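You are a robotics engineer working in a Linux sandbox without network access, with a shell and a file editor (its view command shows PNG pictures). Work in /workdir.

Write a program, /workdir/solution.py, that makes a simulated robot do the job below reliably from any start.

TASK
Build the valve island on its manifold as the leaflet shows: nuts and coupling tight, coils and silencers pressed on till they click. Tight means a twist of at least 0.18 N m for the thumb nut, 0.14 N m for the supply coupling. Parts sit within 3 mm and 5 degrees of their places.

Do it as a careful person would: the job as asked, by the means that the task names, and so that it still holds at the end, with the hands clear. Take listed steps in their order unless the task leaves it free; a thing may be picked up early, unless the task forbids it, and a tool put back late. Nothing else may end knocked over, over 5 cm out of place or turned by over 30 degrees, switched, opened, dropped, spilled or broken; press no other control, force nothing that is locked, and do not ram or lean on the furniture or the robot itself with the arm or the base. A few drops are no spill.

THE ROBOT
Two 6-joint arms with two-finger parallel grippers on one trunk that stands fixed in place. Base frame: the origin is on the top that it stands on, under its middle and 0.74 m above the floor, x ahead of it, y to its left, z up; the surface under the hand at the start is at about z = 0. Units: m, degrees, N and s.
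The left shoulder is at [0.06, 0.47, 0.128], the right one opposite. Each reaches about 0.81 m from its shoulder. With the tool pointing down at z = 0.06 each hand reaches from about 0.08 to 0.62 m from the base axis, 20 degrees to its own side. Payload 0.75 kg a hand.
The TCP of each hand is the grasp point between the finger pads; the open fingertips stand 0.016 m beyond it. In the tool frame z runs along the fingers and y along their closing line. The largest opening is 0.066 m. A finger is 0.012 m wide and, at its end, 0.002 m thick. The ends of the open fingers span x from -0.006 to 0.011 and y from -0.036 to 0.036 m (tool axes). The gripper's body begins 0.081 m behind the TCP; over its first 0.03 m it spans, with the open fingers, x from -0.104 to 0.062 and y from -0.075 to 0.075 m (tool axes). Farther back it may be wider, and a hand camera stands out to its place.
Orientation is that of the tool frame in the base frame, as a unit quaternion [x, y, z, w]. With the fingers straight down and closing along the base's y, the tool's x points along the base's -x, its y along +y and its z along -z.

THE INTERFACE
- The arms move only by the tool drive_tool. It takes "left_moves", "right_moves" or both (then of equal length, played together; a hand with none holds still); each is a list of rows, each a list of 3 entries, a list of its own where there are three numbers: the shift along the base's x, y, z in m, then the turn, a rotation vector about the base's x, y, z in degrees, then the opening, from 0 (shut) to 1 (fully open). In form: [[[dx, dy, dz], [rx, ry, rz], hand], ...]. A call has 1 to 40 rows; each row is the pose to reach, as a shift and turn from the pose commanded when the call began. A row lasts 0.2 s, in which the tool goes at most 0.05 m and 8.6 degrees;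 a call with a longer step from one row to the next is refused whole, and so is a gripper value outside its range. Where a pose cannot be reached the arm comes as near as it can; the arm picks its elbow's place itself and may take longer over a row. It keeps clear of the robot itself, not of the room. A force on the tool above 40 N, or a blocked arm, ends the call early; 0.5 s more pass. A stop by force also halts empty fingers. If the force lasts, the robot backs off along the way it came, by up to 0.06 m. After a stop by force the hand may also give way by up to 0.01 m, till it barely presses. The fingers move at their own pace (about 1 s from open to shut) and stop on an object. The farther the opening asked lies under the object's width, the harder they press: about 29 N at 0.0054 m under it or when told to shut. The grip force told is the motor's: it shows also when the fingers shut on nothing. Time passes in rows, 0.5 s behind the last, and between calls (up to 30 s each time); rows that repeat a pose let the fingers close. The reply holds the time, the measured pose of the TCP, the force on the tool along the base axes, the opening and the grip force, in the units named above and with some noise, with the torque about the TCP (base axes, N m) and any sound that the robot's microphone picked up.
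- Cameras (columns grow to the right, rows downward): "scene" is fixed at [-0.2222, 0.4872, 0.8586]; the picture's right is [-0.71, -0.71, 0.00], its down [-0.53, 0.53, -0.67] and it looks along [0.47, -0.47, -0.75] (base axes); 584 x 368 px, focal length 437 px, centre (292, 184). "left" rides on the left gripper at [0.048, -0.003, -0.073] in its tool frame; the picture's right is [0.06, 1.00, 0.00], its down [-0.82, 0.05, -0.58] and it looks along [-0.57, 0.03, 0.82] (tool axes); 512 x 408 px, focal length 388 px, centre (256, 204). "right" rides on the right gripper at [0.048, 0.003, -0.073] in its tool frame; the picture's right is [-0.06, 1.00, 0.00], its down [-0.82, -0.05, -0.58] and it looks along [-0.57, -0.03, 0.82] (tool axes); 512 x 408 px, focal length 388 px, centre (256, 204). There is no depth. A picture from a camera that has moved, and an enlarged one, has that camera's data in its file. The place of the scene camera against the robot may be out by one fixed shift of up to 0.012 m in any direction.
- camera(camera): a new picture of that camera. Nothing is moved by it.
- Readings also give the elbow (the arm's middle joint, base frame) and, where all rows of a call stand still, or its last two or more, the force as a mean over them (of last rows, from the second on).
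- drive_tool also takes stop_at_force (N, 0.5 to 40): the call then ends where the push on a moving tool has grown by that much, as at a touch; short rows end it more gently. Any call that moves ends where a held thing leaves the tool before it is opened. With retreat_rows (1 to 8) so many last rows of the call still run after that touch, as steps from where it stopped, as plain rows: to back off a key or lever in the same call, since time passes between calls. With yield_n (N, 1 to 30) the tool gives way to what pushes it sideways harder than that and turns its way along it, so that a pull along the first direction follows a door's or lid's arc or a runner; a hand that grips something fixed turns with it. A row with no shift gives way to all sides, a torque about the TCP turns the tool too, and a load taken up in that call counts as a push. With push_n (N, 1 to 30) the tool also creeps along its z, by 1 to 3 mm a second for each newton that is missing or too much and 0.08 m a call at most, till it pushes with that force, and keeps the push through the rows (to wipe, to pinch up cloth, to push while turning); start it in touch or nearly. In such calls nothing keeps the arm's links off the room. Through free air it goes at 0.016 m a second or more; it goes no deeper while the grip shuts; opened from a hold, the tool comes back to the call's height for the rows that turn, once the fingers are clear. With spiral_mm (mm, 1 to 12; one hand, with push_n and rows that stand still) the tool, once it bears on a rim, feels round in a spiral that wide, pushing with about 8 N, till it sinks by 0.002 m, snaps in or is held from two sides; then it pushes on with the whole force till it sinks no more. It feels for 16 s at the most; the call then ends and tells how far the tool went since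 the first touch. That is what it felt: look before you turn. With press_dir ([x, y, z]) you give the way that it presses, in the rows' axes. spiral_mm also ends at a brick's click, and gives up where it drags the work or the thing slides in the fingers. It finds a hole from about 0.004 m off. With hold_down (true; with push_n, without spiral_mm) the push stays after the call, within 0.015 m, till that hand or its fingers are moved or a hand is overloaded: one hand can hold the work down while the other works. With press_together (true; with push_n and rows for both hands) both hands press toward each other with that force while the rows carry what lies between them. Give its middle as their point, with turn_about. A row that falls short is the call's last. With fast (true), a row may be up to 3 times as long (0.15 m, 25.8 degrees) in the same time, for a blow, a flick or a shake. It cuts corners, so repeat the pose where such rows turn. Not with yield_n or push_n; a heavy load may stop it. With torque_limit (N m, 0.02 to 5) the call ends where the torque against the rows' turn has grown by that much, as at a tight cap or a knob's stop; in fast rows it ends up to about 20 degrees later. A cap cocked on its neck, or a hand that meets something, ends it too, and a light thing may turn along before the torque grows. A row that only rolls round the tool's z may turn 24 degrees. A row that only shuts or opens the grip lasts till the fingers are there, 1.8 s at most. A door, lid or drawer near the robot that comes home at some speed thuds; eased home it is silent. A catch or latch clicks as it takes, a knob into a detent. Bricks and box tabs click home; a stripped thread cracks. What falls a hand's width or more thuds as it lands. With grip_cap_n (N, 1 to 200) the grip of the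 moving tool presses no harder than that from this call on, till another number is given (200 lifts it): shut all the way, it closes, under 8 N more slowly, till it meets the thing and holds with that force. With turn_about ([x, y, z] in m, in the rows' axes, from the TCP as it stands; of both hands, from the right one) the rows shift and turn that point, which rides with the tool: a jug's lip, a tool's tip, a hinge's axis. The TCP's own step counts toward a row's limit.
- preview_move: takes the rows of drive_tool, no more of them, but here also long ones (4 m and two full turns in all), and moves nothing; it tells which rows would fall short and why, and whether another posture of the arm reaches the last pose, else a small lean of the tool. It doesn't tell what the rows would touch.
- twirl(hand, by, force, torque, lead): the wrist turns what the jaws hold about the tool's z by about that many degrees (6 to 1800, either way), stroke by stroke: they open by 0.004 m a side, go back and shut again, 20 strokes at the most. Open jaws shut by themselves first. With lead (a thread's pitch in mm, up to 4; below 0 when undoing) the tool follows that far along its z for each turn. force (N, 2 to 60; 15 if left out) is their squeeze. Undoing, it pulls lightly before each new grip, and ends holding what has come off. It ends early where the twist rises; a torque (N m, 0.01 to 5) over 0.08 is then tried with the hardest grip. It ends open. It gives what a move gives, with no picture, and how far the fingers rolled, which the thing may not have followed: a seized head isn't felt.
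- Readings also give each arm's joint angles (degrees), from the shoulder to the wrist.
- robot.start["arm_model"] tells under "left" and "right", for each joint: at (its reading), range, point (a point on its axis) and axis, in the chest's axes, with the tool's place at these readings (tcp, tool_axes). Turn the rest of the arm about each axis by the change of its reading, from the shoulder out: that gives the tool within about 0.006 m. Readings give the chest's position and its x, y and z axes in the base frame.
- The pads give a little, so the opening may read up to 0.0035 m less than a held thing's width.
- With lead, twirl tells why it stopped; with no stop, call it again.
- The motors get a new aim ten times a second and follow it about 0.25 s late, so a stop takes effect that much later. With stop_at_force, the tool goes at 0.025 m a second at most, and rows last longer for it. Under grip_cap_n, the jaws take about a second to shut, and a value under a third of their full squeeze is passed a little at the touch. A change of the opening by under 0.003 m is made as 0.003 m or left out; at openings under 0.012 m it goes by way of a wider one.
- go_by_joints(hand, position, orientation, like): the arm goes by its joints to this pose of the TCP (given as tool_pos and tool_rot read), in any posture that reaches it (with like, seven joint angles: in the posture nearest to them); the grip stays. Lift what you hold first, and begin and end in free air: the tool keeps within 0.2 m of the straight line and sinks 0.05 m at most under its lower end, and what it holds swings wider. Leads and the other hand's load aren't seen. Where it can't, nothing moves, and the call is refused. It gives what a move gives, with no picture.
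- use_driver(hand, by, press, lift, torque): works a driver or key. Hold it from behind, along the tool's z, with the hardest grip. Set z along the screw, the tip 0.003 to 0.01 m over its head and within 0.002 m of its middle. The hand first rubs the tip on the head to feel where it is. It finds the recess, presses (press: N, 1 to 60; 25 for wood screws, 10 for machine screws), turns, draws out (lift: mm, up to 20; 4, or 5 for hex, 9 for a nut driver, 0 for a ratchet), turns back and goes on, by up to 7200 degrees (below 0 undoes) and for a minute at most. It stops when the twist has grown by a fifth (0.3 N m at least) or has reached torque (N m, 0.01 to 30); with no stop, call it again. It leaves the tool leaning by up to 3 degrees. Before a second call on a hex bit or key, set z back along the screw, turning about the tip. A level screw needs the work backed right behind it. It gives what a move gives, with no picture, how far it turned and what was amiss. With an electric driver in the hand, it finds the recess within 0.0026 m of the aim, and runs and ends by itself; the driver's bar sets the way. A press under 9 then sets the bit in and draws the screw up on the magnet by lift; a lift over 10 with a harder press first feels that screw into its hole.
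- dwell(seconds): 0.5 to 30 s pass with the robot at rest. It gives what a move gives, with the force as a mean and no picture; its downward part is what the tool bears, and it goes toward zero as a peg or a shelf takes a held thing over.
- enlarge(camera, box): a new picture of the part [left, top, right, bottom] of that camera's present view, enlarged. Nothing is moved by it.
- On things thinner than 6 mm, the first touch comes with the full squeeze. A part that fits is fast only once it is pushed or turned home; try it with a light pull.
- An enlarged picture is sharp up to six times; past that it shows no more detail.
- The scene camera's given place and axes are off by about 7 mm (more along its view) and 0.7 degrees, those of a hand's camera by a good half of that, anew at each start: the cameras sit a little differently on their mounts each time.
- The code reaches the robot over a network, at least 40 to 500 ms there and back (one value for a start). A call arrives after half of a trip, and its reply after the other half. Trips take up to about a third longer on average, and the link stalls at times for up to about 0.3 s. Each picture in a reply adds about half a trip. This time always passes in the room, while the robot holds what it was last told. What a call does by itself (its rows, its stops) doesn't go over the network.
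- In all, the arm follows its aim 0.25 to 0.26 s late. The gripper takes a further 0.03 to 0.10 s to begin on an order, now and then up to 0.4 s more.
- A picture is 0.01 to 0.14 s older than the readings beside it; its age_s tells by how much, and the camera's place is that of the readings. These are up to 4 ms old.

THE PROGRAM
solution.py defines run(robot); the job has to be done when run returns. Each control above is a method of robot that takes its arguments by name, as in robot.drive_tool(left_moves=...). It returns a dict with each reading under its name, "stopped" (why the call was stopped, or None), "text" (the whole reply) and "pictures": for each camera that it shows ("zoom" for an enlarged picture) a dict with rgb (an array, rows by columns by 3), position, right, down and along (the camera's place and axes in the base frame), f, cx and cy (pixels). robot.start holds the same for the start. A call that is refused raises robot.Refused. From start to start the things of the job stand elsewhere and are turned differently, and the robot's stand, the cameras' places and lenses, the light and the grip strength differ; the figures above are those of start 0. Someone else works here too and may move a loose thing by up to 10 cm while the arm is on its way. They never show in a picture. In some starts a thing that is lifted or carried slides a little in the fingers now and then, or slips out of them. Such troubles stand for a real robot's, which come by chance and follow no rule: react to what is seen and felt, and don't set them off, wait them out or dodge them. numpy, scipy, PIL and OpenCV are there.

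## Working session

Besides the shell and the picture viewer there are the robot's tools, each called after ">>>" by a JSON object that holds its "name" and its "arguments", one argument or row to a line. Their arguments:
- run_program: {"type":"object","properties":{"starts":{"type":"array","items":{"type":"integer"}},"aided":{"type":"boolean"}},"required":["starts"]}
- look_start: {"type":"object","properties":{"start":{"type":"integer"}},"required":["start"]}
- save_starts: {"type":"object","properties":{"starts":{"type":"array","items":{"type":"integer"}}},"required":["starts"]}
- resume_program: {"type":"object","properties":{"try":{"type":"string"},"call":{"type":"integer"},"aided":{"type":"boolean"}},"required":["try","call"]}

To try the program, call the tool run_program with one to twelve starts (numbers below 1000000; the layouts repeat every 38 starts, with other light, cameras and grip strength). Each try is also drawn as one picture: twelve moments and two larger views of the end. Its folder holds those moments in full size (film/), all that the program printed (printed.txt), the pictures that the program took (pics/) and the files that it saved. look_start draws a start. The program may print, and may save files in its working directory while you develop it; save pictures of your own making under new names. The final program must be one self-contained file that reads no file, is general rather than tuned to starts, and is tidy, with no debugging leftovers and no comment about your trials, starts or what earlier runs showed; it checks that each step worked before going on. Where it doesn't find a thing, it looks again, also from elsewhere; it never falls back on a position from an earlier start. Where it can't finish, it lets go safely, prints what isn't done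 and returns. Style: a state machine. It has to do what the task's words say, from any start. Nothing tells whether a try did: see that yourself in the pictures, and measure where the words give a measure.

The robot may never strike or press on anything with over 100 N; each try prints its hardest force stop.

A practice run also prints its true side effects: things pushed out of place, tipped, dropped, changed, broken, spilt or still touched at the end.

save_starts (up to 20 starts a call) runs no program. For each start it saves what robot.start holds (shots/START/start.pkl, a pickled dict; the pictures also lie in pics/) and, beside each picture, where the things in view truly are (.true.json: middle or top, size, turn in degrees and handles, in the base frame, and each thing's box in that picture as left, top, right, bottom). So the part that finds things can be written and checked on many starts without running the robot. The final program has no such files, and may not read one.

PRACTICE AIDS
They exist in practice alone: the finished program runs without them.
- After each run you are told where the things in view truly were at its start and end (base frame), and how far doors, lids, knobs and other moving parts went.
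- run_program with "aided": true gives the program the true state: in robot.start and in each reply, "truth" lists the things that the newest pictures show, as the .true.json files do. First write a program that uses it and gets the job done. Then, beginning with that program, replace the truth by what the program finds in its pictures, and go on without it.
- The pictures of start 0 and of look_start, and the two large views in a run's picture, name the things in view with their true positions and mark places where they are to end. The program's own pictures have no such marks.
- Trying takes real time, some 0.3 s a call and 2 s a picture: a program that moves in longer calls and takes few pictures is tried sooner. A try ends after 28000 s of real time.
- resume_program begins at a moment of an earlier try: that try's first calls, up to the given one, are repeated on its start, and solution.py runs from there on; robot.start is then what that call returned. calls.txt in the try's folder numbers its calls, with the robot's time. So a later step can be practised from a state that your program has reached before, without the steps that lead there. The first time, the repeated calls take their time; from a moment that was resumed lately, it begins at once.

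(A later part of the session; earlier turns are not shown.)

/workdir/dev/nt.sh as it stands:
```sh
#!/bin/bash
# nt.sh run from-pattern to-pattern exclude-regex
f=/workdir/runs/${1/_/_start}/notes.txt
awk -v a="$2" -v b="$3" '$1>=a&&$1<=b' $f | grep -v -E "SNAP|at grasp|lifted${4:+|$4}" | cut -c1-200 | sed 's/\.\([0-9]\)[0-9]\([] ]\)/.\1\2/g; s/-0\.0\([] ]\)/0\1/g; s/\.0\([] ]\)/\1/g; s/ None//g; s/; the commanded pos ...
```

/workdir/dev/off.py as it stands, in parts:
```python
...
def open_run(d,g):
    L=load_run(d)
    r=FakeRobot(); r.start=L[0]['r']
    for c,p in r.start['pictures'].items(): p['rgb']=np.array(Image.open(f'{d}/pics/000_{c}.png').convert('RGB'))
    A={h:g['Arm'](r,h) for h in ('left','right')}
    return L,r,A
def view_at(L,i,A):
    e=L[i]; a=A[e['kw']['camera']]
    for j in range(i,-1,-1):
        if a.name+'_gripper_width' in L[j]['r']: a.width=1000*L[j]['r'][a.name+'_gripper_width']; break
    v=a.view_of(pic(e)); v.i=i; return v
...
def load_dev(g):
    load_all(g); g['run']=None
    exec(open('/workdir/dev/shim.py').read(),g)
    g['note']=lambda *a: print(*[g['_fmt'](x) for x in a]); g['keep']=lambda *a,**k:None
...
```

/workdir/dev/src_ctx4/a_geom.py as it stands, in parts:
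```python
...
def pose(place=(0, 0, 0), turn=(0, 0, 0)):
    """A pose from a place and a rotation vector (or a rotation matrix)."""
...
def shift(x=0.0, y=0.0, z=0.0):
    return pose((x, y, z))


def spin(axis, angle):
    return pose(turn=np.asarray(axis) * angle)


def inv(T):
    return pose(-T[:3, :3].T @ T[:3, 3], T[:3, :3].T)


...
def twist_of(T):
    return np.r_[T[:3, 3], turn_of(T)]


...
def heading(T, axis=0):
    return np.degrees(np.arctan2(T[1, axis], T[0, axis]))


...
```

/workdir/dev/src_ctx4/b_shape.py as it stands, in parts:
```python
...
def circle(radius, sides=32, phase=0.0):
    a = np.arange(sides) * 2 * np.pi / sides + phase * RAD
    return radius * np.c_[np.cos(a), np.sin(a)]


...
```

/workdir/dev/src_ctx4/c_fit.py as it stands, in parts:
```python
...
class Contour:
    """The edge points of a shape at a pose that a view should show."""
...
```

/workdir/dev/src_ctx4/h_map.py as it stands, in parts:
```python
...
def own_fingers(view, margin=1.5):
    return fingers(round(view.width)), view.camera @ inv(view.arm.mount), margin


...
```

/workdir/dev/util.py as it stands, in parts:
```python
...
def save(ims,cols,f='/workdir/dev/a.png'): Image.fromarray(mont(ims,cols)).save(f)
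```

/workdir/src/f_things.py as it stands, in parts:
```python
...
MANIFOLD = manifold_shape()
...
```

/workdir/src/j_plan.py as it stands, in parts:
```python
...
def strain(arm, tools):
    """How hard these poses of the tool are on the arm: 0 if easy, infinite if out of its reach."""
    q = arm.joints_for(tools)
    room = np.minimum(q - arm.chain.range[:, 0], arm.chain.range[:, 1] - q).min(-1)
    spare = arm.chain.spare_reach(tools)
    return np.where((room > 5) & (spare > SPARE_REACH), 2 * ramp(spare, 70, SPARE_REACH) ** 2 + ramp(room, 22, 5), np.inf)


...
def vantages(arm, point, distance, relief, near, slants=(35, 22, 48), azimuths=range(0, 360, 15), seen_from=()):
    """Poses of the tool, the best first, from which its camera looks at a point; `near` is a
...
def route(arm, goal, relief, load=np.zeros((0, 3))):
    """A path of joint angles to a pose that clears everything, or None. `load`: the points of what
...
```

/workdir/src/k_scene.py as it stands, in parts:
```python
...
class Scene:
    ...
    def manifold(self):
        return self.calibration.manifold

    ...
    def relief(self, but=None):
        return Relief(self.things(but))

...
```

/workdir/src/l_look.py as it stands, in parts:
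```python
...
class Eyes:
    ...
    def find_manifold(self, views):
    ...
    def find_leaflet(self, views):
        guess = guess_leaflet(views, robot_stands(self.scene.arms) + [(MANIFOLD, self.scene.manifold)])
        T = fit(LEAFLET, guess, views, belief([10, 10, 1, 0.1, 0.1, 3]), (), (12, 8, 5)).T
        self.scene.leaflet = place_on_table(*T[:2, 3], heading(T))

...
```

>>> {"name": "run_program", "arguments": {
  "starts": [0,1,2,4,6,7],
  "aided": true
}}

```text
start 0: the program ran to its end; ended at 2331 s after 957 calls; force stops 0; side effects: none; picture: runs/028_start0/film.png
truly, at the start (base frame, m): silver air valve middle [0.202, 0.279, 0.03], turned 173.0 degrees; red air valve middle [0.282, 0.197, 0.03], turned 130.0 degrees; silver air valve middle [0.132, -0.086, 0.03], turned -121.0 degrees; blanking block middle [0.432, 0.22, 0.015], turned -137.0 degrees; clamp bar middle [0.301, 0.395, 0.005], turned -156.0 degrees; thumb nut middle [0.458, 0.155, 0.008], turned -27.0 degrees; thumb nut middle [0.423, 0.052, 0.008], turned -139.0 degrees; solenoid coil middle [0.404, -0.064, 0.014], turned -114.0 degrees; solenoid coil middle [0.443, -0.256, 0.014], turned -73.0 degrees; solenoid coil middle [0.387, -0.316, 0.014], turned -163.0 degrees; exhaust silencer middle [0.431, -0.395, 0.009], turned -20.0 degrees; exhaust silencer middle [0.235, -0.524, 0.009], turned -95.0 degrees; supply coupling middle [0.185, -0.179, 0.012], turned -45.0 degrees; leaflet middle [0.593, -0.107, 0.133], turned -86.0 degrees
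truly, at the end (base frame, m): silver air valve middle [0.295, -0.127, 0.074], turned -90.0 degrees; red air valve middle [0.295, -0.051, 0.074], turned -91.0 degrees; silver air valve middle [0.295, -0.013, 0.074], turned -91.0 degrees; blanking block middle [0.295, -0.089, 0.059], turned -90.0 degrees; clamp bar middle [0.278, -0.07, 0.071], turned -90.0 degrees; thumb nut middle [0.277, 0.028, 0.084], turned 77.0 degrees; thumb nut middle [0.277, -0.168, 0.083], turned 136.0 degrees; solenoid coil middle [0.312, -0.051, 0.092], turned -90.0 degrees; solenoid coil middle [0.312, -0.013, 0.092], turned -91.0 degrees; solenoid coil middle [0.312, -0.127, 0.092], turned -91.0 degrees; exhaust silencer middle [0.32, 0.028, 0.064], turned 87.0 degrees; exhaust silencer middle [0.32, -0.168, 0.064], turned 100.0 degrees; supply coupling middle [0.299, 0.07, 0.063], turned 47.0 degrees
While in 'grasp': the part slipped out of the right hand
While in 'bring': the part slipped out of the right hand
The valve island is built.

start 1: the program ran to its end; ended at 2535 s after 934 calls; force stops 0; side effects: vi coil1 on the floor; picture: runs/028_start1/film.png
truly, at the start (base frame, m): silver air valve middle [0.413, -0.025, 0.03], turned 49.0 degrees; red air valve middle [0.223, 0.456, 0.03], turned 78.0 degrees; silver air valve middle [0.175, 0.172, 0.03], turned -3.0 degrees; blanking block middle [0.441, 0.326, 0.015], turned -126.0 degrees; clamp bar middle [0.282, 0.339, 0.005], turned 166.0 degrees; thumb nut middle [0.444, -0.126, 0.008], turned 53.0 degrees; thumb nut middle [0.366, 0.185, 0.008], turned 94.0 degrees; solenoid coil middle [0.349, -0.386, 0.014], turned 99.0 degrees; solenoid coil middle [0.157, -0.043, 0.014], turned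 6.0 degrees; solenoid coil middle [0.402, -0.238, 0.014], turned 47.0 degrees; exhaust silencer middle [0.261, -0.342, 0.009], turned -153.0 degrees; exhaust silencer middle [0.435, -0.322, 0.009], turned -47.0 degrees; supply coupling middle [0.363, -0.325, 0.012], turned -90.0 degrees; leaflet middle [0.601, 0.031, 0.133], turned -95.0 degrees
truly, at the end (base frame, m): silver air valve middle [0.295, -0.127, 0.074], turned -91.0 degrees; red air valve middle [0.295, -0.051, 0.074], turned -90.0 degrees; silver air valve middle [0.295, -0.013, 0.074], turned -90.0 degrees; blanking block middle [0.295, -0.089, 0.059], turned -90.0 degrees; clamp bar middle [0.278, -0.071, 0.071], turned 90.0 degrees; thumb nut middle [0.277, 0.028, 0.084], turned -127.0 degrees; solenoid coil middle [-0.148, -0.381, -0.728], turned 113.0 degrees; solenoid coil middle [0.313, -0.013, 0.092], turned -90.0 degrees; exhaust silencer middle [0.435, -0.322, 0.009], turned -47.0 degrees; supply coupling middle [0.363, -0.325, 0.012], turned -90.0 degrees
While in 'grasp': the part slipped out of the left hand
While in 'fasten': the thumb nut is not between the fingers
While in 'bring': the part slipped out of the right hand
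Not done: coil on station 4, silencer 1, silencer 2, supply coupling

start 2: the program ran to its end; ended at 2211 s after 900 calls; force stops 0; side effects: none; picture: runs/028_start2/film.png
truly, at the start (base frame, m): silver air valve middle [0.08, 0.115, 0.03], turned -112.0 degrees; red air valve middle [0.388, 0.398, 0.03], turned -117.0 degrees; silver air valve middle [0.137, 0.065, 0.03], turned -94.0 degrees; blanking block middle [0.237, 0.387, 0.015], turned 155.0 degrees; clamp bar middle [0.273, 0.307, 0.005], turned 173.0 degrees; thumb nut middle [0.158, 0.122, 0.008], turned -29.0 degrees; thumb nut middle [0.429, 0.216, 0.008], turned 35.0 degrees; solenoid coil middle [0.197, -0.224, 0.014], turned 170.0 degrees; solenoid coil middle [0.406, 0.117, 0.014], turned -21.0 degrees; solenoid coil middle [0.329, -0.36, 0.014], turned 69.0 degrees; exhaust silencer middle [0.157, -0.08, 0.009], turned 174.0 degrees; exhaust silencer middle [0.282, -0.162, 0.009], turned 97.0 degrees; supply coupling middle [0.189, -0.321, 0.012], turned 162.0 degrees; leaflet middle [0.568, -0.02, 0.133], turned -92.0 degrees
truly, at the end (base frame, m): silver air valve middle [0.295, -0.027, 0.074], turned -90.0 degrees; red air valve middle [0.295, 0.049, 0.074], turned -90.0 degrees; silver air valve middle [0.295, 0.087, 0.074], turned -90.0 degrees; blanking block middle [0.295, 0.011, 0.059], turned -90.0 degrees; clamp bar middle [0.278, 0.03, 0.071], turned -90.0 degrees; thumb nut middle [0.277, -0.068, 0.083], turned -123.0 degrees; thumb nut middle [0.277, 0.128, 0.084], turned 22.0 degrees; solenoid coil middle [0.313, -0.027, 0.092], turned -90.0 degrees; solenoid coil middle [0.312, 0.087, 0.092], turned -90.0 degrees; solenoid coil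 middle [0.312, 0.049, 0.092], turned -89.0 degrees; exhaust silencer middle [0.32, 0.128, 0.064], turned 76.0 degrees; exhaust silencer middle [0.32, -0.068, 0.064], turned 110.0 degrees; supply coupling middle [0.299, 0.17, 0.063], turned -15.0 degrees
While in 'bring': the part slipped out of the left hand
While in 'bring': the part slipped out of the left hand
The valve island is built.

start 4: the program ran to its end; ended at 596 s after 252 calls; force stops 0; side effects: none; picture: runs/028_start4/film.png
truly, at the start (base frame, m): silver air valve middle [0.333, 0.066, 0.03], turned -110.0 degrees; red air valve middle [0.166, -0.024, 0.03], turned -30.0 degrees; silver air valve middle [0.352, 0.287, 0.03], turned 100.0 degrees; blanking block middle [0.272, 0.149, 0.015], turned -22.0 degrees; clamp bar middle [0.052, 0.255, 0.005], turned 72.0 degrees; thumb nut middle [0.145, 0.162, 0.008], turned 160.0 degrees; thumb nut middle [0.154, -0.12, 0.008], turned 118.0 degrees; solenoid coil middle [0.239, -0.334, 0.014], turned -69.0 degrees; solenoid coil middle [0.407, -0.247, 0.014], turned 102.0 degrees; solenoid coil middle [0.232, -0.571, 0.014], turned -42.0 degrees; exhaust silencer middle [0.418, -0.068, 0.009], turned -129.0 degrees; exhaust silencer middle [0.201, -0.234, 0.009], turned 107.0 degrees; supply coupling middle [0.336, -0.431, 0.012], turned -78.0 degrees
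truly, at the end (base frame, m): silver air valve middle [0.333, 0.066, 0.03], turned -110.0 degrees; red air valve middle [0.166, -0.024, 0.03], turned -30.0 degrees; silver air valve middle [0.352, 0.287, 0.03], turned 100.0 degrees; blanking block middle [0.272, 0.149, 0.015], turned -22.0 degrees; clamp bar middle [0.052, 0.255, 0.005], turned 72.0 degrees; thumb nut middle [0.145, 0.162, 0.008], turned 160.0 degrees; thumb nut middle [0.154, -0.12, 0.008], turned 118.0 degrees; solenoid coil middle [0.239, -0.334, 0.014], turned -69.0 degrees; solenoid coil middle [0.407, -0.247, 0.014], turned 102.0 degrees; solenoid coil middle [0.232, -0.571, 0.014], turned -42.0 degrees; exhaust silencer middle [0.418, -0.068, 0.009], turned -129.0 degrees; exhaust silencer middle [0.201, -0.234, 0.009], turned 107.0 degrees; supply coupling middle [0.336, -0.431, 0.012], turned -78.0 degrees
Not done: silver valve on station 1, red valve on station 2, blanking block on station 3, silver valve on station 4, clamp bar, thumb nut 1, thumb nut 2, coil on station 1, coil on station 2, coil on station 4, silencer 1, silencer 2, supply coupling

start 6: the program ran to its end; ended at 1955 s after 744 calls; force stops 0; side effects: none; picture: runs/028_start6/film.png
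truly, at the start (base frame, m): silver air valve middle [0.163, 0.124, 0.03], turned -180.0 degrees; red air valve middle [0.134, 0.224, 0.03], turned -25.0 degrees; silver air valve middle [0.11, 0.047, 0.03], turned -17.0 degrees; blanking block middle [0.303, 0.269, 0.015], turned 30.0 degrees; clamp bar middle [0.335, 0.466, 0.005], turned 108.0 degrees; thumb nut middle [0.389, 0.305, 0.008], turned -7.0 degrees; thumb nut middle [0.398, 0.136, 0.008], turned 0.0 degrees; solenoid coil middle [0.325, -0.2, 0.014], turned -112.0 degrees; solenoid coil middle [0.359, -0.255, 0.014], turned -67.0 degrees; solenoid coil middle [0.38, -0.022, 0.014], turned -148.0 degrees; exhaust silencer middle [0.078, -0.327, 0.009], turned -16.0 degrees; exhaust silencer middle [0.385, -0.16, 0.009], turned -2.0 degrees; supply coupling middle [0.159, -0.142, 0.012], turned 55.0 degrees; leaflet middle [0.57, -0.01, 0.133], turned -81.0 degrees
truly, at the end (base frame, m): silver air valve middle [0.245, 0.087, 0.074], turned -90.0 degrees; red air valve middle [0.245, 0.049, 0.074], turned -90.0 degrees; silver air valve middle [0.245, -0.027, 0.074], turned -90.0 degrees; blanking block middle [0.245, 0.011, 0.059], turned -90.0 degrees; clamp bar middle [0.228, 0.03, 0.071], turned -90.0 degrees; thumb nut middle [0.227, 0.128, 0.084], turned 114.0 degrees; thumb nut middle [0.227, -0.068, 0.083], turned 180.0 degrees; solenoid coil middle [0.262, 0.049, 0.092], turned -90.0 degrees; solenoid coil middle [0.262, 0.087, 0.092], turned -90.0 degrees; solenoid coil middle [0.262, -0.027, 0.092], turned -90.0 degrees; exhaust silencer middle [0.078, -0.327, 0.009], turned -16.0 degrees; exhaust silencer middle [0.385, -0.16, 0.009], turned -2.0 degrees
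Not done: silencer 1, silencer 2, supply coupling

start 7: the program ran to its end; ended at 1067 s after 365 calls; force stops 0; side effects: none; picture: runs/028_start7/film.png
truly, at the start (base frame, m): silver air valve middle [0.139, 0.331, 0.03], turned -132.0 degrees; red air valve middle [0.162, 0.084, 0.03], turned 139.0 degrees; silver air valve middle [0.41, 0.058, 0.03], turned 104.0 degrees; blanking block middle [0.396, 0.365, 0.015], turned 128.0 degrees; clamp bar middle [0.276, 0.302, 0.005], turned -71.0 degrees; thumb nut middle [0.425, -0.019, 0.008], turned 44.0 degrees; thumb nut middle [0.176, -0.062, 0.008], turned 155.0 degrees; solenoid coil middle [0.258, -0.275, 0.014], turned -133.0 degrees; solenoid coil middle [0.294, -0.414, 0.014], turned 104.0 degrees; solenoid coil middle [0.129, -0.285, 0.014], turned -163.0 degrees; exhaust silencer middle [0.328, -0.264, 0.009], turned -144.0 degrees; exhaust silencer middle [0.453, -0.186, 0.009], turned -47.0 degrees; leaflet middle [0.616, -0.044, 0.133], turned -92.0 degrees
truly, at the end (base frame, m): silver air valve middle [0.295, -0.127, 0.074], turned -91.0 degrees; red air valve middle [0.295, -0.051, 0.074], turned -91.0 degrees; silver air valve middle [0.295, -0.013, 0.074], turned -90.0 degrees; blanking block middle [0.295, -0.089, 0.059], turned -90.0 degrees; clamp bar middle [0.277, -0.07, 0.071], turned -90.0 degrees; thumb nut middle [0.037, -0.135, 0.008], turned 91.0 degrees; thumb nut middle [0.277, 0.028, 0.084], turned 46.0 degrees; solenoid coil middle [0.258, -0.275, 0.014], turned -133.0 degrees; solenoid coil middle [0.294, -0.414, 0.014], turned 104.0 degrees; solenoid coil middle [0.129, -0.285, 0.014], turned -163.0 degrees; exhaust silencer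 middle [0.328, -0.264, 0.009], turned -144.0 degrees; exhaust silencer middle [0.453, -0.186, 0.009], turned -47.0 degrees; supply coupling middle [0.211, -0.472, 0.013], turned 176.0 degrees
While in 'bring': the part slipped out of the left hand
While in 'bring': the part slipped out of the right hand
No way to take the thumb nut
Not done: thumb nut 2, coil on station 1, coil on station 2, coil on station 4, silencer 1, silencer 2, supply coupling
```

```bash
cd /workdir; dev/nt.sh 028_4 0 300 "STATE" | cut -c1-150 | head -70
```

```text
50 guess [566 -660] blanking block 74.57
50 guess [221 -555] coil 112.11
50 guess [596 -321] blanking block 59.81
50 guess [281 150] blanking block 85.18
50 guess [182 -249] silencer 85.37
50 guess [362 294] silver valve 45.22
50 guess [380 -249] coil 89.17
50 guess [161 165] thumb nut 60.33
50 guess [317 36] blanking block 30.73
50 guess [32 -201] blanking block 26.46
50 guess [332 657] supply coupling -4.75
50 guess [512 129] blanking block 14.70
50 guess [350 -345] blanking block 5.71
50 guess [209 -351] coil 56.40
50 guess [611 570] silver valve 19.33
50 guess [497 -339] blanking block 13.05
50 guess [137 -132] thumb nut 77.48
50 guess [413 -69] silencer 73.62
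50 guess [-22 -69] blanking block 39.05
50 guess [329 -423] supply coupling 35.07
50 guess [530 564] blanking block 18.67
50 guess [173 -12] red valve 59.10
50 guess [77 0] supply coupling -0.53
50 guess [659 576] blanking block 67.25
50 cannot look [401 -70.8] no clear way for the left arm
50 cannot look [287.4 156.6] no clear way for the left arm
50 cannot look [178 -21.4] no clear way for the left arm
51 cannot look [387 -245.7] no clear way for the right arm
51 cannot look [214.4 -555.9] no clear way for the right arm
51 cannot look [216.5 -344.4] no clear way for the right arm
51 cannot look [179.9 -246.2] no clear way for the right arm
51 cannot look [565.7 -665.2] no clear way for the right arm
51 cannot look [608.7 -319.7] no clear way for the right arm
51 cannot look [137.2 -133.4] no clear way for the right arm
51 cannot look [318.2 -422.2] no clear way for the right arm
52 cannot look [159.3 165.2] no clear way for the left arm
52 cannot look [361.4 296.2] no clear way for the left arm
54 identify [68 260] ((clamp bar 224)) clamp bar 0.89
54 cannot look [649 578.3] no clear way for the left arm
55 cannot look [-29.4 -76.9] no clear way for the right arm
55 cannot look [304.8 35] no clear way for the right arm
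55 cannot look [13.3 -192.2] no clear way for the right arm
55 cannot look [507.1 -355.4] no clear way for the right arm
55 cannot look [326.3 -362.2] no clear way for the right arm
56 cannot look [507.4 149.9] no clear way for the left arm
56 cannot look [550 572.5] no clear way for the left arm
56 cannot look [630 578.6] no clear way for the left arm
56 cannot look [345.9 668.9] no clear way for the left arm
56 cannot look [58.2 -14.4] no clear way for the left arm
91 guess [611 -321] blanking block 50.67
91 guess [389 -249] coil 56.48
91 guess [278 141] blanking block 102.40
91 guess [215 -561] coil 107.21
91 guess [482 594] supply coupling 10.96
91 guess [353 288] silver valve 76.64
91 guess [206 -342] coil 55.12
91 guess [158 168] thumb nut 91.70
91 guess [134 -132] thumb nut 84.03
91 guess [494 -426] blanking block 12.32
91 guess [329 69] silver valve 83.75
91 guess [389 -87] blanking block 28.60
91 guess [179 -240] silencer 86.56
91 guess [-7 579] blanking block 28.78
91 guess [95 -348] blanking block 12.97
91 guess [98 51] blanking block 7.81
91 guess [77 111] blanking block -5.96
91 guess [332 -423] supply coupling 34.45
91 guess [83 -123] blanking block 6.71
91 guess [488 -228] blanking block 14.38
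91 guess [134 -51] red valve 39.63
```

View /workdir/runs/028_start0/film.png

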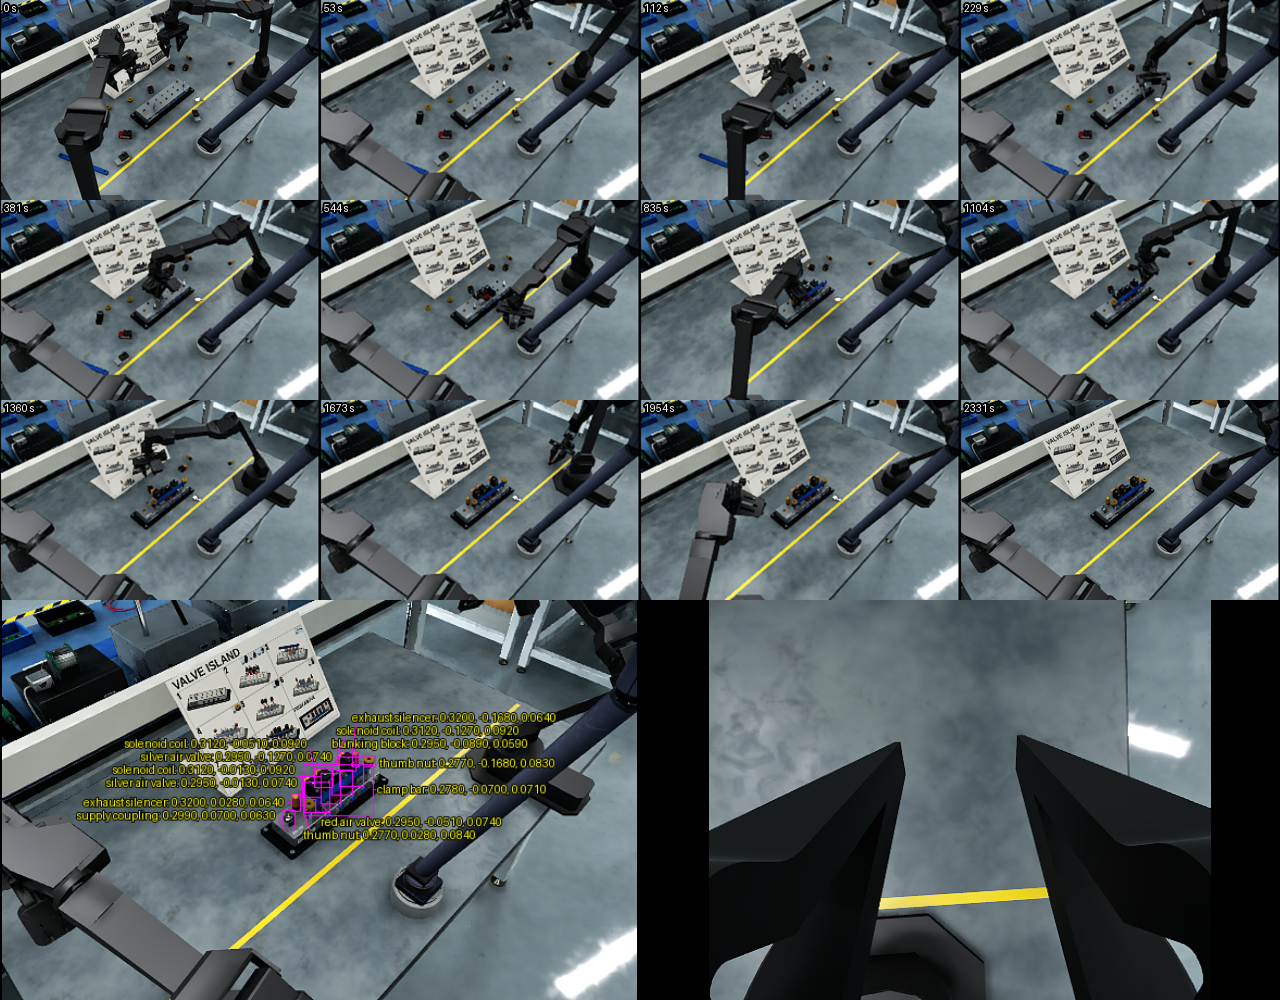

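```bash
cd /workdir && cat dev/off.py | head -60; ls runs/028_start4/*.pkl; python3 - <<'E'
import pickle,numpy as np,glob
np.set_printoptions(precision=1,suppress=True)
for s in (0,1,2,4,6,7):
    f=sorted(glob.glob(f'runs/028_start{s}/snap_*.pkl'),key=lambda x:int(x.split('_')[-1][:-4]))[0]
    d=pickle.load(open(f,'rb'))
    h=lambda T:np.degrees(np.arctan2(T[1,0],T[0,0]))
    print(s,d['call'],d['manifold'][:2,3],round(h(d['manifold']),1),d['leaflet'][:2,3],round(h(d['leaflet']),1),[a['offset'] for a in d['arms'].values()],len(d['sight']))
E
```

```text
# offline helpers: rebuild arms and views from a run folder
from util import *
import time
G={}
def load_all(g):
    for f in sorted(glob.glob('/workdir/src/*.py')): exec(compile(open(f).read(),f,'exec'),g)
class FakeRobot: pass
def open_run(d,g):
    L=load_run(d)
    r=FakeRobot(); r.start=L[0]['r']
    for c,p in r.start['pictures'].items(): p['rgb']=np.array(Image.open(f'{d}/pics/000_{c}.png').convert('RGB'))
    A={h:g['Arm'](r,h) for h in ('left','right')}
    return L,r,A
def view_at(L,i,A):
    e=L[i]; a=A[e['kw']['camera']]
    for j in range(i,-1,-1):
        if a.name+'_gripper_width' in L[j]['r']: a.width=1000*L[j]['r'][a.name+'_gripper_width']; break
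    v=a.view_of(pic(e)); v.i=i; return v
def truth0(n):
    d=json.load(open(glob.glob(f'/workdir/shots/{n%38}/pics/*scene.true.json')[0]))
    out={}
    for f in glob.glob(f'/workdir/shots/{n%38}/pics/*.true.json'):
        d=json.load(open(f))
        for t in (d if isinstance(d,list) else d['things']): out[(t['name'],tuple(t['centre']))]=t
    return list(out.values())
def calibrated(d,g):
    globals().update(g)
    L,r,A=open_run(d,g)
    V=[view_at(L,i,A) for i,e in enumerate(L) if e['name']=='camera'][:16]
    cal=Calibration(list(A.values()))
    for a in A.values(): cal.sight_fingers(a,[v for v in V if v.arm is a])
    refresh(V)
    st=robot_stands(A.values())
    T=guess_manifold(V,st)
    mid=shift(x=(PLATE[0]+PLATE[1])/2)
    size=lambda v,T: Contour(MANIFOLD,T,v,[own_fingers(v)]).weight.sum()
    best=[v for a in A.values() for v in sorted((v for v in V if v.arm is a),key=lambda v:-size(v,T))[:2]]
    fs=[[seek_manifold(v,[T@mid@spin(Z,fl+d)@inv(mid) for d in range(-9,10,3)],[own_fingers(v)],60) for v in best] for fl in (0,180)]
    fs=max(fs,key=lambda f:sum(x.amount for x in f))
    for v,f in zip(best,fs): cal.sight_manifold(v,f)
    cal.manifold=place_on_table(*fs[0].T[:2,3],heading(fs[0].T)); cal.solve(); refresh(V)
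    cal.sightings=[]
    for v in V:
        if size(v,cal.manifold)>50:
            f=seek_manifold(v,[cal.manifold],[own_fingers(v)],16)
            if f.quality>0.6: cal.sight_manifold(v,f)
    cal.solve(); refresh(V)
    return L,A,V,cal,st
NAMES={'silver air valve':'silver valve','red air valve':'red valve','solenoid coil':'coil','exhaust silencer':'silencer'}
def tname(t): return NAMES.get(t['name'],t['name'])
def tcentre(t): return np.array(t['centre'])*1000
def thead(t): return t['yaw']+(270 if t['name']=='supply coupling' else 0)
def phead(kind,T): return heading(T,2) if abs(T[2,2])<.5 else heading(T)
def load_dev(g):
    load_all(g); g['run']=None
    exec(open('/workdir/dev/shim.py').read(),g)
    g['note']=lambda *a: print(*[g['_fmt'](x) for x in a]); g['keep']=lambda *a,**k:None
def at_call(run,call,g):
    d=f'/workdir/runs/{run.replace("_","_start")}'
    n=max(k for k in (int(f.split('_')[-1][:-4]) for f in glob.glob(d+'/snap_*')) if k<=call)
runs/028_start4/log.pkl
runs/028_start4/snap_134.pkl
runs/028_start4/snap_174.pkl
runs/028_start4/snap_213.pkl
runs/028_start4/snap_251.pkl
runs/028_start4/snap_50.pkl
runs/028_start4/snap_56.pkl
runs/028_start4/snap_95.pkl
0 59 [303.5 -68.4] -90.0 [ 503.7 -108.6] -86.3 [array([-1.9, -0.6,  0.7,  3.8, -1.6,  1.3]), array([-1.3, -0.2, -0.4,  3.9, -1.7, -0.7])] 16
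1 59 [300.5 -69.5] -90.0 [511.4  39.1] -95.4 [array([-0. ,  0.4, -0.6, -0.4, -0.7, -2.5]), array([ 0.5,  0.5, -0.5, -1.5, -1.1,  3.3])] 16
2 58 [291.8  27.7] -90.1 [469.4 -18.8] -91.8 [array([-0.1,  0. , -0.2,  0.6,  0.8,  1. ]), array([ 0.5,  0.2, -0.2, -2. ,  1.4, -1.6])] 16
4 50 [ 303.7 -170.3] -91.3 [539.1 -98.6] -75.4 [array([-0. ,  0.3,  0.9,  0.7, -2.9, -0.4]), array([0., 0., 0., 0., 0., 0.])] 3
6 59 [248.4  32.2] -89.0 [476.2 -18.9] -80.5 [array([-1.7, -0.1, -0.4,  1.2,  2.5,  2.3]), array([ 0.8,  0. , -0.3, -0.3, -2.1, -0.8])] 13
7 59 [297.7 -68.8] -89.9 [522.3 -39.1] -91.6 [array([-0.2,  0.3, -0.1, -0.7,  0.1, -0.2]), array([-0.8,  0. , -0.1,  2.4, -0.5, -1.4])] 15
```

View /workdir/runs/028_start4/film.png

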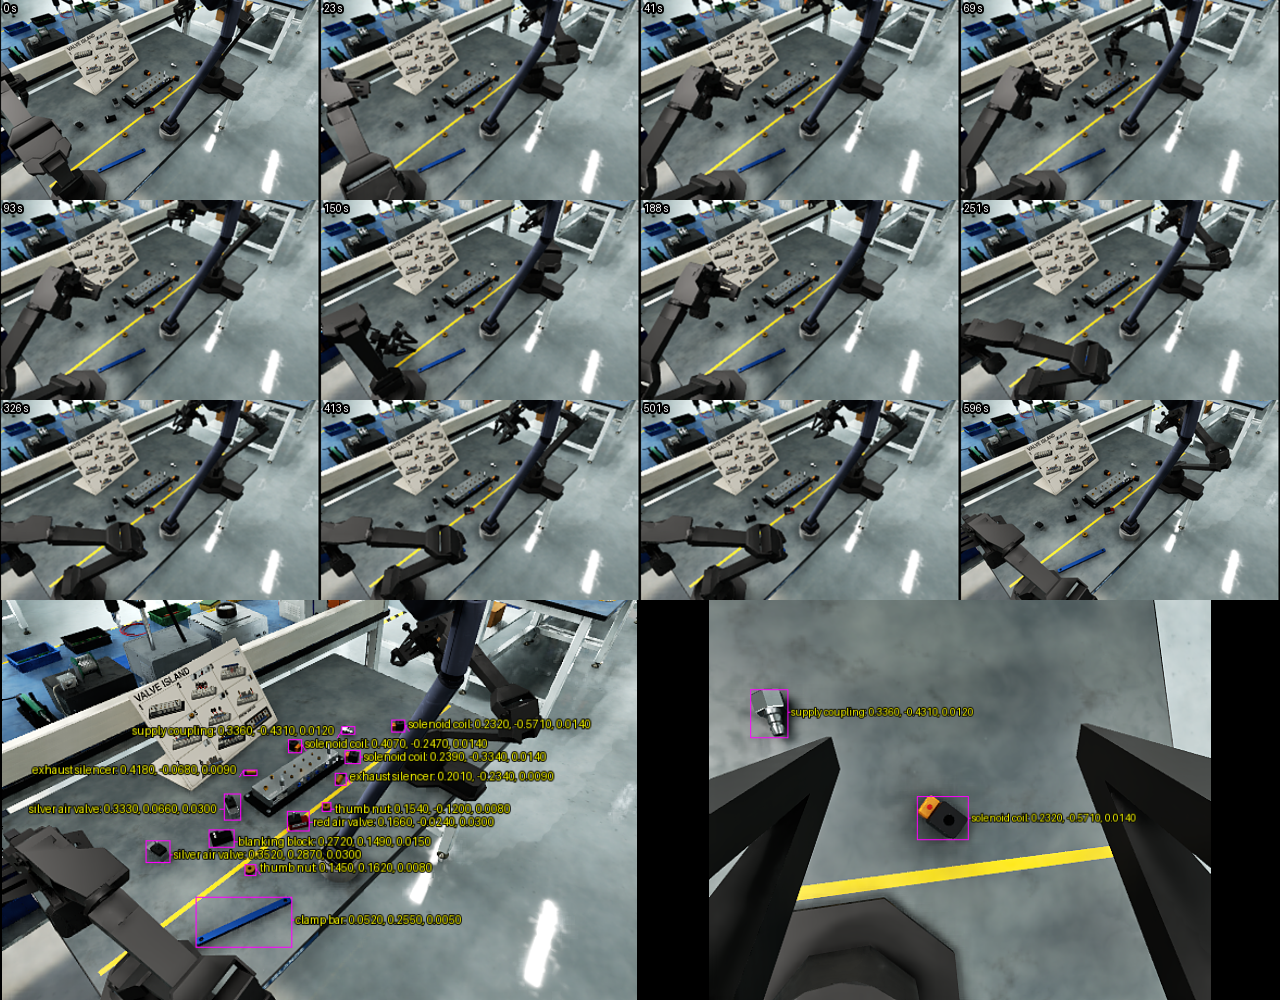

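```bash
cd /workdir/dev && sed -n 60,80p off.py; cat > t60.py <<'E'
from off import *
import sys
load_dev(globals())
d='/workdir/runs/'+sys.argv[1].replace('_','_start')
L,r,A=open_run(d,globals())
V=[view_at(L,i,A) for i,e in enumerate(L) if e['name']=='camera'][:16]
sc=Scene(list(A.values())); ey=Eyes(sc)
_sm=seek_manifold
def seek_manifold(view,g,b,span):
    f=_sm(view,g,b,span); print(view.arm.name,view.i,span,'q %.2f a %.0f'%(f.quality,f.amount),f.T[:3,3].round(0),round(heading(f.T),1)); return f
ey.find_manifold(V); ey.find_leaflet(V)
print([ (a.name,twist_of(inv(a.given_mount)@a.mount).round(1)) for a in A.values()])
for a in A.values():
    rel=sc.relief(); pt=np.r_[287,156*a.chain.hand*-1*(1 if a.name=='left' else 1),12]
    print(a.name,a.chain.hand,a.q, a.chain.range.tolist())
    pt=np.r_[287,156 if a.name=='left' else -300,12]
    vs=vantages(a,pt,190,rel,a.q); print(len(vs), [route(a,g,rel) is not None for g in vs[:5]])
E
python3 t60.py 028_4
```

```text
    n=max(k for k in (int(f.split('_')[-1][:-4]) for f in glob.glob(d+'/snap_*')) if k<=call)
    sc,busy=g['restore'](None,pickle.load(open(f'{d}/snap_{n}.pkl','rb')))
    L=load_run(d); b=L[0]['base']
    for e in L[n-b+1:call-b+1]:
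        for a in sc.arms:
            if a.name+'_moves' in e['kw']: a.read(e['r']); a.opening=e['kw'][a.name+'_moves'][-1][2]*66
    return sc,LTraceback (most recent call last):
  File "/workdir/dev/t60.py", line 3, in <module>
    load_dev(globals())
    ~~~~~~~~^^^^^^^^^^^
  File "/workdir/dev/off.py", line 56, in load_dev
    exec(open('/workdir/dev/shim.py').read(),g)
    ~~~~^^^^^^^^^^^^^^^^^^^^^^^^^^^^^^^^^^^^^^^
  File "<string>", line 62, in <module>
NameError: name 'SNAP' is not defined
```

```bash
cd /workdir/dev && sed -i "s/load_all(g); g\['run'\]=None/load_all(g); g['run']=None; g['SNAP']=None/; s/b=L\[0\]\['base'\]/b=L[0].get('base',0)/" off.py && python3 t60.py 028_4
```

```text
left 16 70 q 0.58 a 65 [ 302. -109.   -7.] 88.7
left 18 70 q 0.39 a 39 [ 210. -103.   48.] 86.2
right 33 70 q 0.43 a 109 [ 279. -101.   -9.] 89.2
right 35 70 q 0.32 a 75 [ 281. -107.   -7.] 90.0
left 16 70 q 0.82 a 93 [ 298. -149.  -10.] -91.2
left 18 70 q 0.65 a 67 [ 303. -152.   -7.] -91.5
right 33 70 q 0.49 a 128 [ 275. -138.   -7.] -90.8
right 35 70 q 0.41 a 102 [ 277. -147.  -10.] -90.7
left 14 16 q 0.31 a 18 [ 304. -160.   -1.] -89.9
left 16 16 q 0.82 a 93 [ 306. -161.   -0.] -90.1
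left 18 16 q 0.66 a 67 [ 308. -162.   -0.] -90.2
right 27 16 q 0.25 a 35 [ 309. -158.  -11.] -90.6
right 29 16 q 0.17 a 16 [ 301. -162.    3.] -89.7
right 31 16 q 0.15 a 30 [ 309. -172.   -6.] -89.8
right 33 16 q 0.20 a 46 [ 304. -176.   -9.] -89.5
right 35 16 q 0.21 a 50 [ 299. -143.   -1.] -90.1
right 37 16 q 0.22 a 32 [ 297. -148.   -2.] -90.2
[('left', array([-7. ,  3.5,  3. , -0. , -0.2, -0.1])), ('right', array([-1.8,  9.7,  1.1, -0.1, -0.1, -0. ]))]
left -1.0 [ 48.98 -71.   138.05   1.26  86.48 165.13] [[-175.0, 175.0], [-104.0, 70.0], [2.0, 178.0], [-175.0, 175.0], [10.0, 126.0], [-175.0, 175.0]]
0 []
right 1.0 [ 33.5  -68.93 138.01   9.    82.81 150.59] [[-175.0, 175.0], [-104.0, 70.0], [2.0, 178.0], [-175.0, 175.0], [10.0, 126.0], [-175.0, 175.0]]
0 []
```

```bash
cd /workdir/dev && cat >> t60.py <<'E'
for a in A.values():
    print(a.name,'mount',a.mount[:3,3].round(1),twist_of(a.mount)[3:].round(1), V[0].f,V[0].size)
    pt=np.r_[287,156 if a.name=='left' else -300,12]
    for sl in (22,35,48):
        cams=np.array([pose(pt) @ spin(Z, az) @ spin(X, 180 + sl) @ shift(z=-190) for az in range(0,360,30)])
        t=cams@inv(a.mount); print(sl,t[:,2,3].round(0)[0],strain(a,t).round(1))
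import cv2
ims=[]
for v in V:
    if v.i in (33,35,16,18):
        f=_sm(v,[sc.manifold@spin(Z,x) for x in (-3,0,3)],[own_fingers(v)],70)
        im=cv2.resize(v.rgb,None,fx=2,fy=2,interpolation=cv2.INTER_CUBIC).copy()
        for p in Contour(MANIFOLD,f.T,v,[own_fingers(v)]).pixels: cv2.circle(im,tuple(((p+.5)*2).astype(int)),1,(0,255,0),-1)
        ims.append(cv2.resize(im,(800,600))); print(v.i,f.quality,v.gain)
Image.fromarray(np.vstack([np.hstack(ims[:2]),np.hstack(ims[2:])])).save('a.png')
E
python3 t60.py 028_4 | tail -14
```

```text
right 1.0 [ 33.5  -68.93 138.01   9.    82.81 150.59] [[-175.0, 175.0], [-104.0, 70.0], [2.0, 178.0], [-175.0, 175.0], [10.0, 126.0], [-175.0, 175.0]]
0 []
left mount [131.   -9.1 -72.9] [-27.9 -26.7  83.6] 388.2 [512 408]
22 38.0 [inf inf inf inf 0.  0.  0.4 inf 0.9 0.  0.  0.5]
35 19.0 [inf inf inf inf 0.1 0.  0.4 inf 1.  0.  0.  inf]
48 0.0 [inf inf inf inf 0.6 0.  0.2 inf 0.8 0.  0.1 inf]
right mount [130.1 -12.2 -77.9] [-26.9 -28.6  90.3] 388.2 [512 408]
22 37.0 [0.1 0.  0.  0.5 0.9 0.7 0.  0.  0.  inf inf inf]
35 20.0 [0.  0.  0.2 inf inf inf 0.6 0.  0.  inf inf inf]
48 2.0 [0.  0.  0.7 inf inf inf inf 0.1 0.  0.9 inf inf]
16 0.8190028495613716 0.8352668213457077
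18 0.6587046699276511 0.7792207792207793
33 0.7409542247843668 0.7843137254901961
35 0.6600104312302085 0.8053691275167785
```

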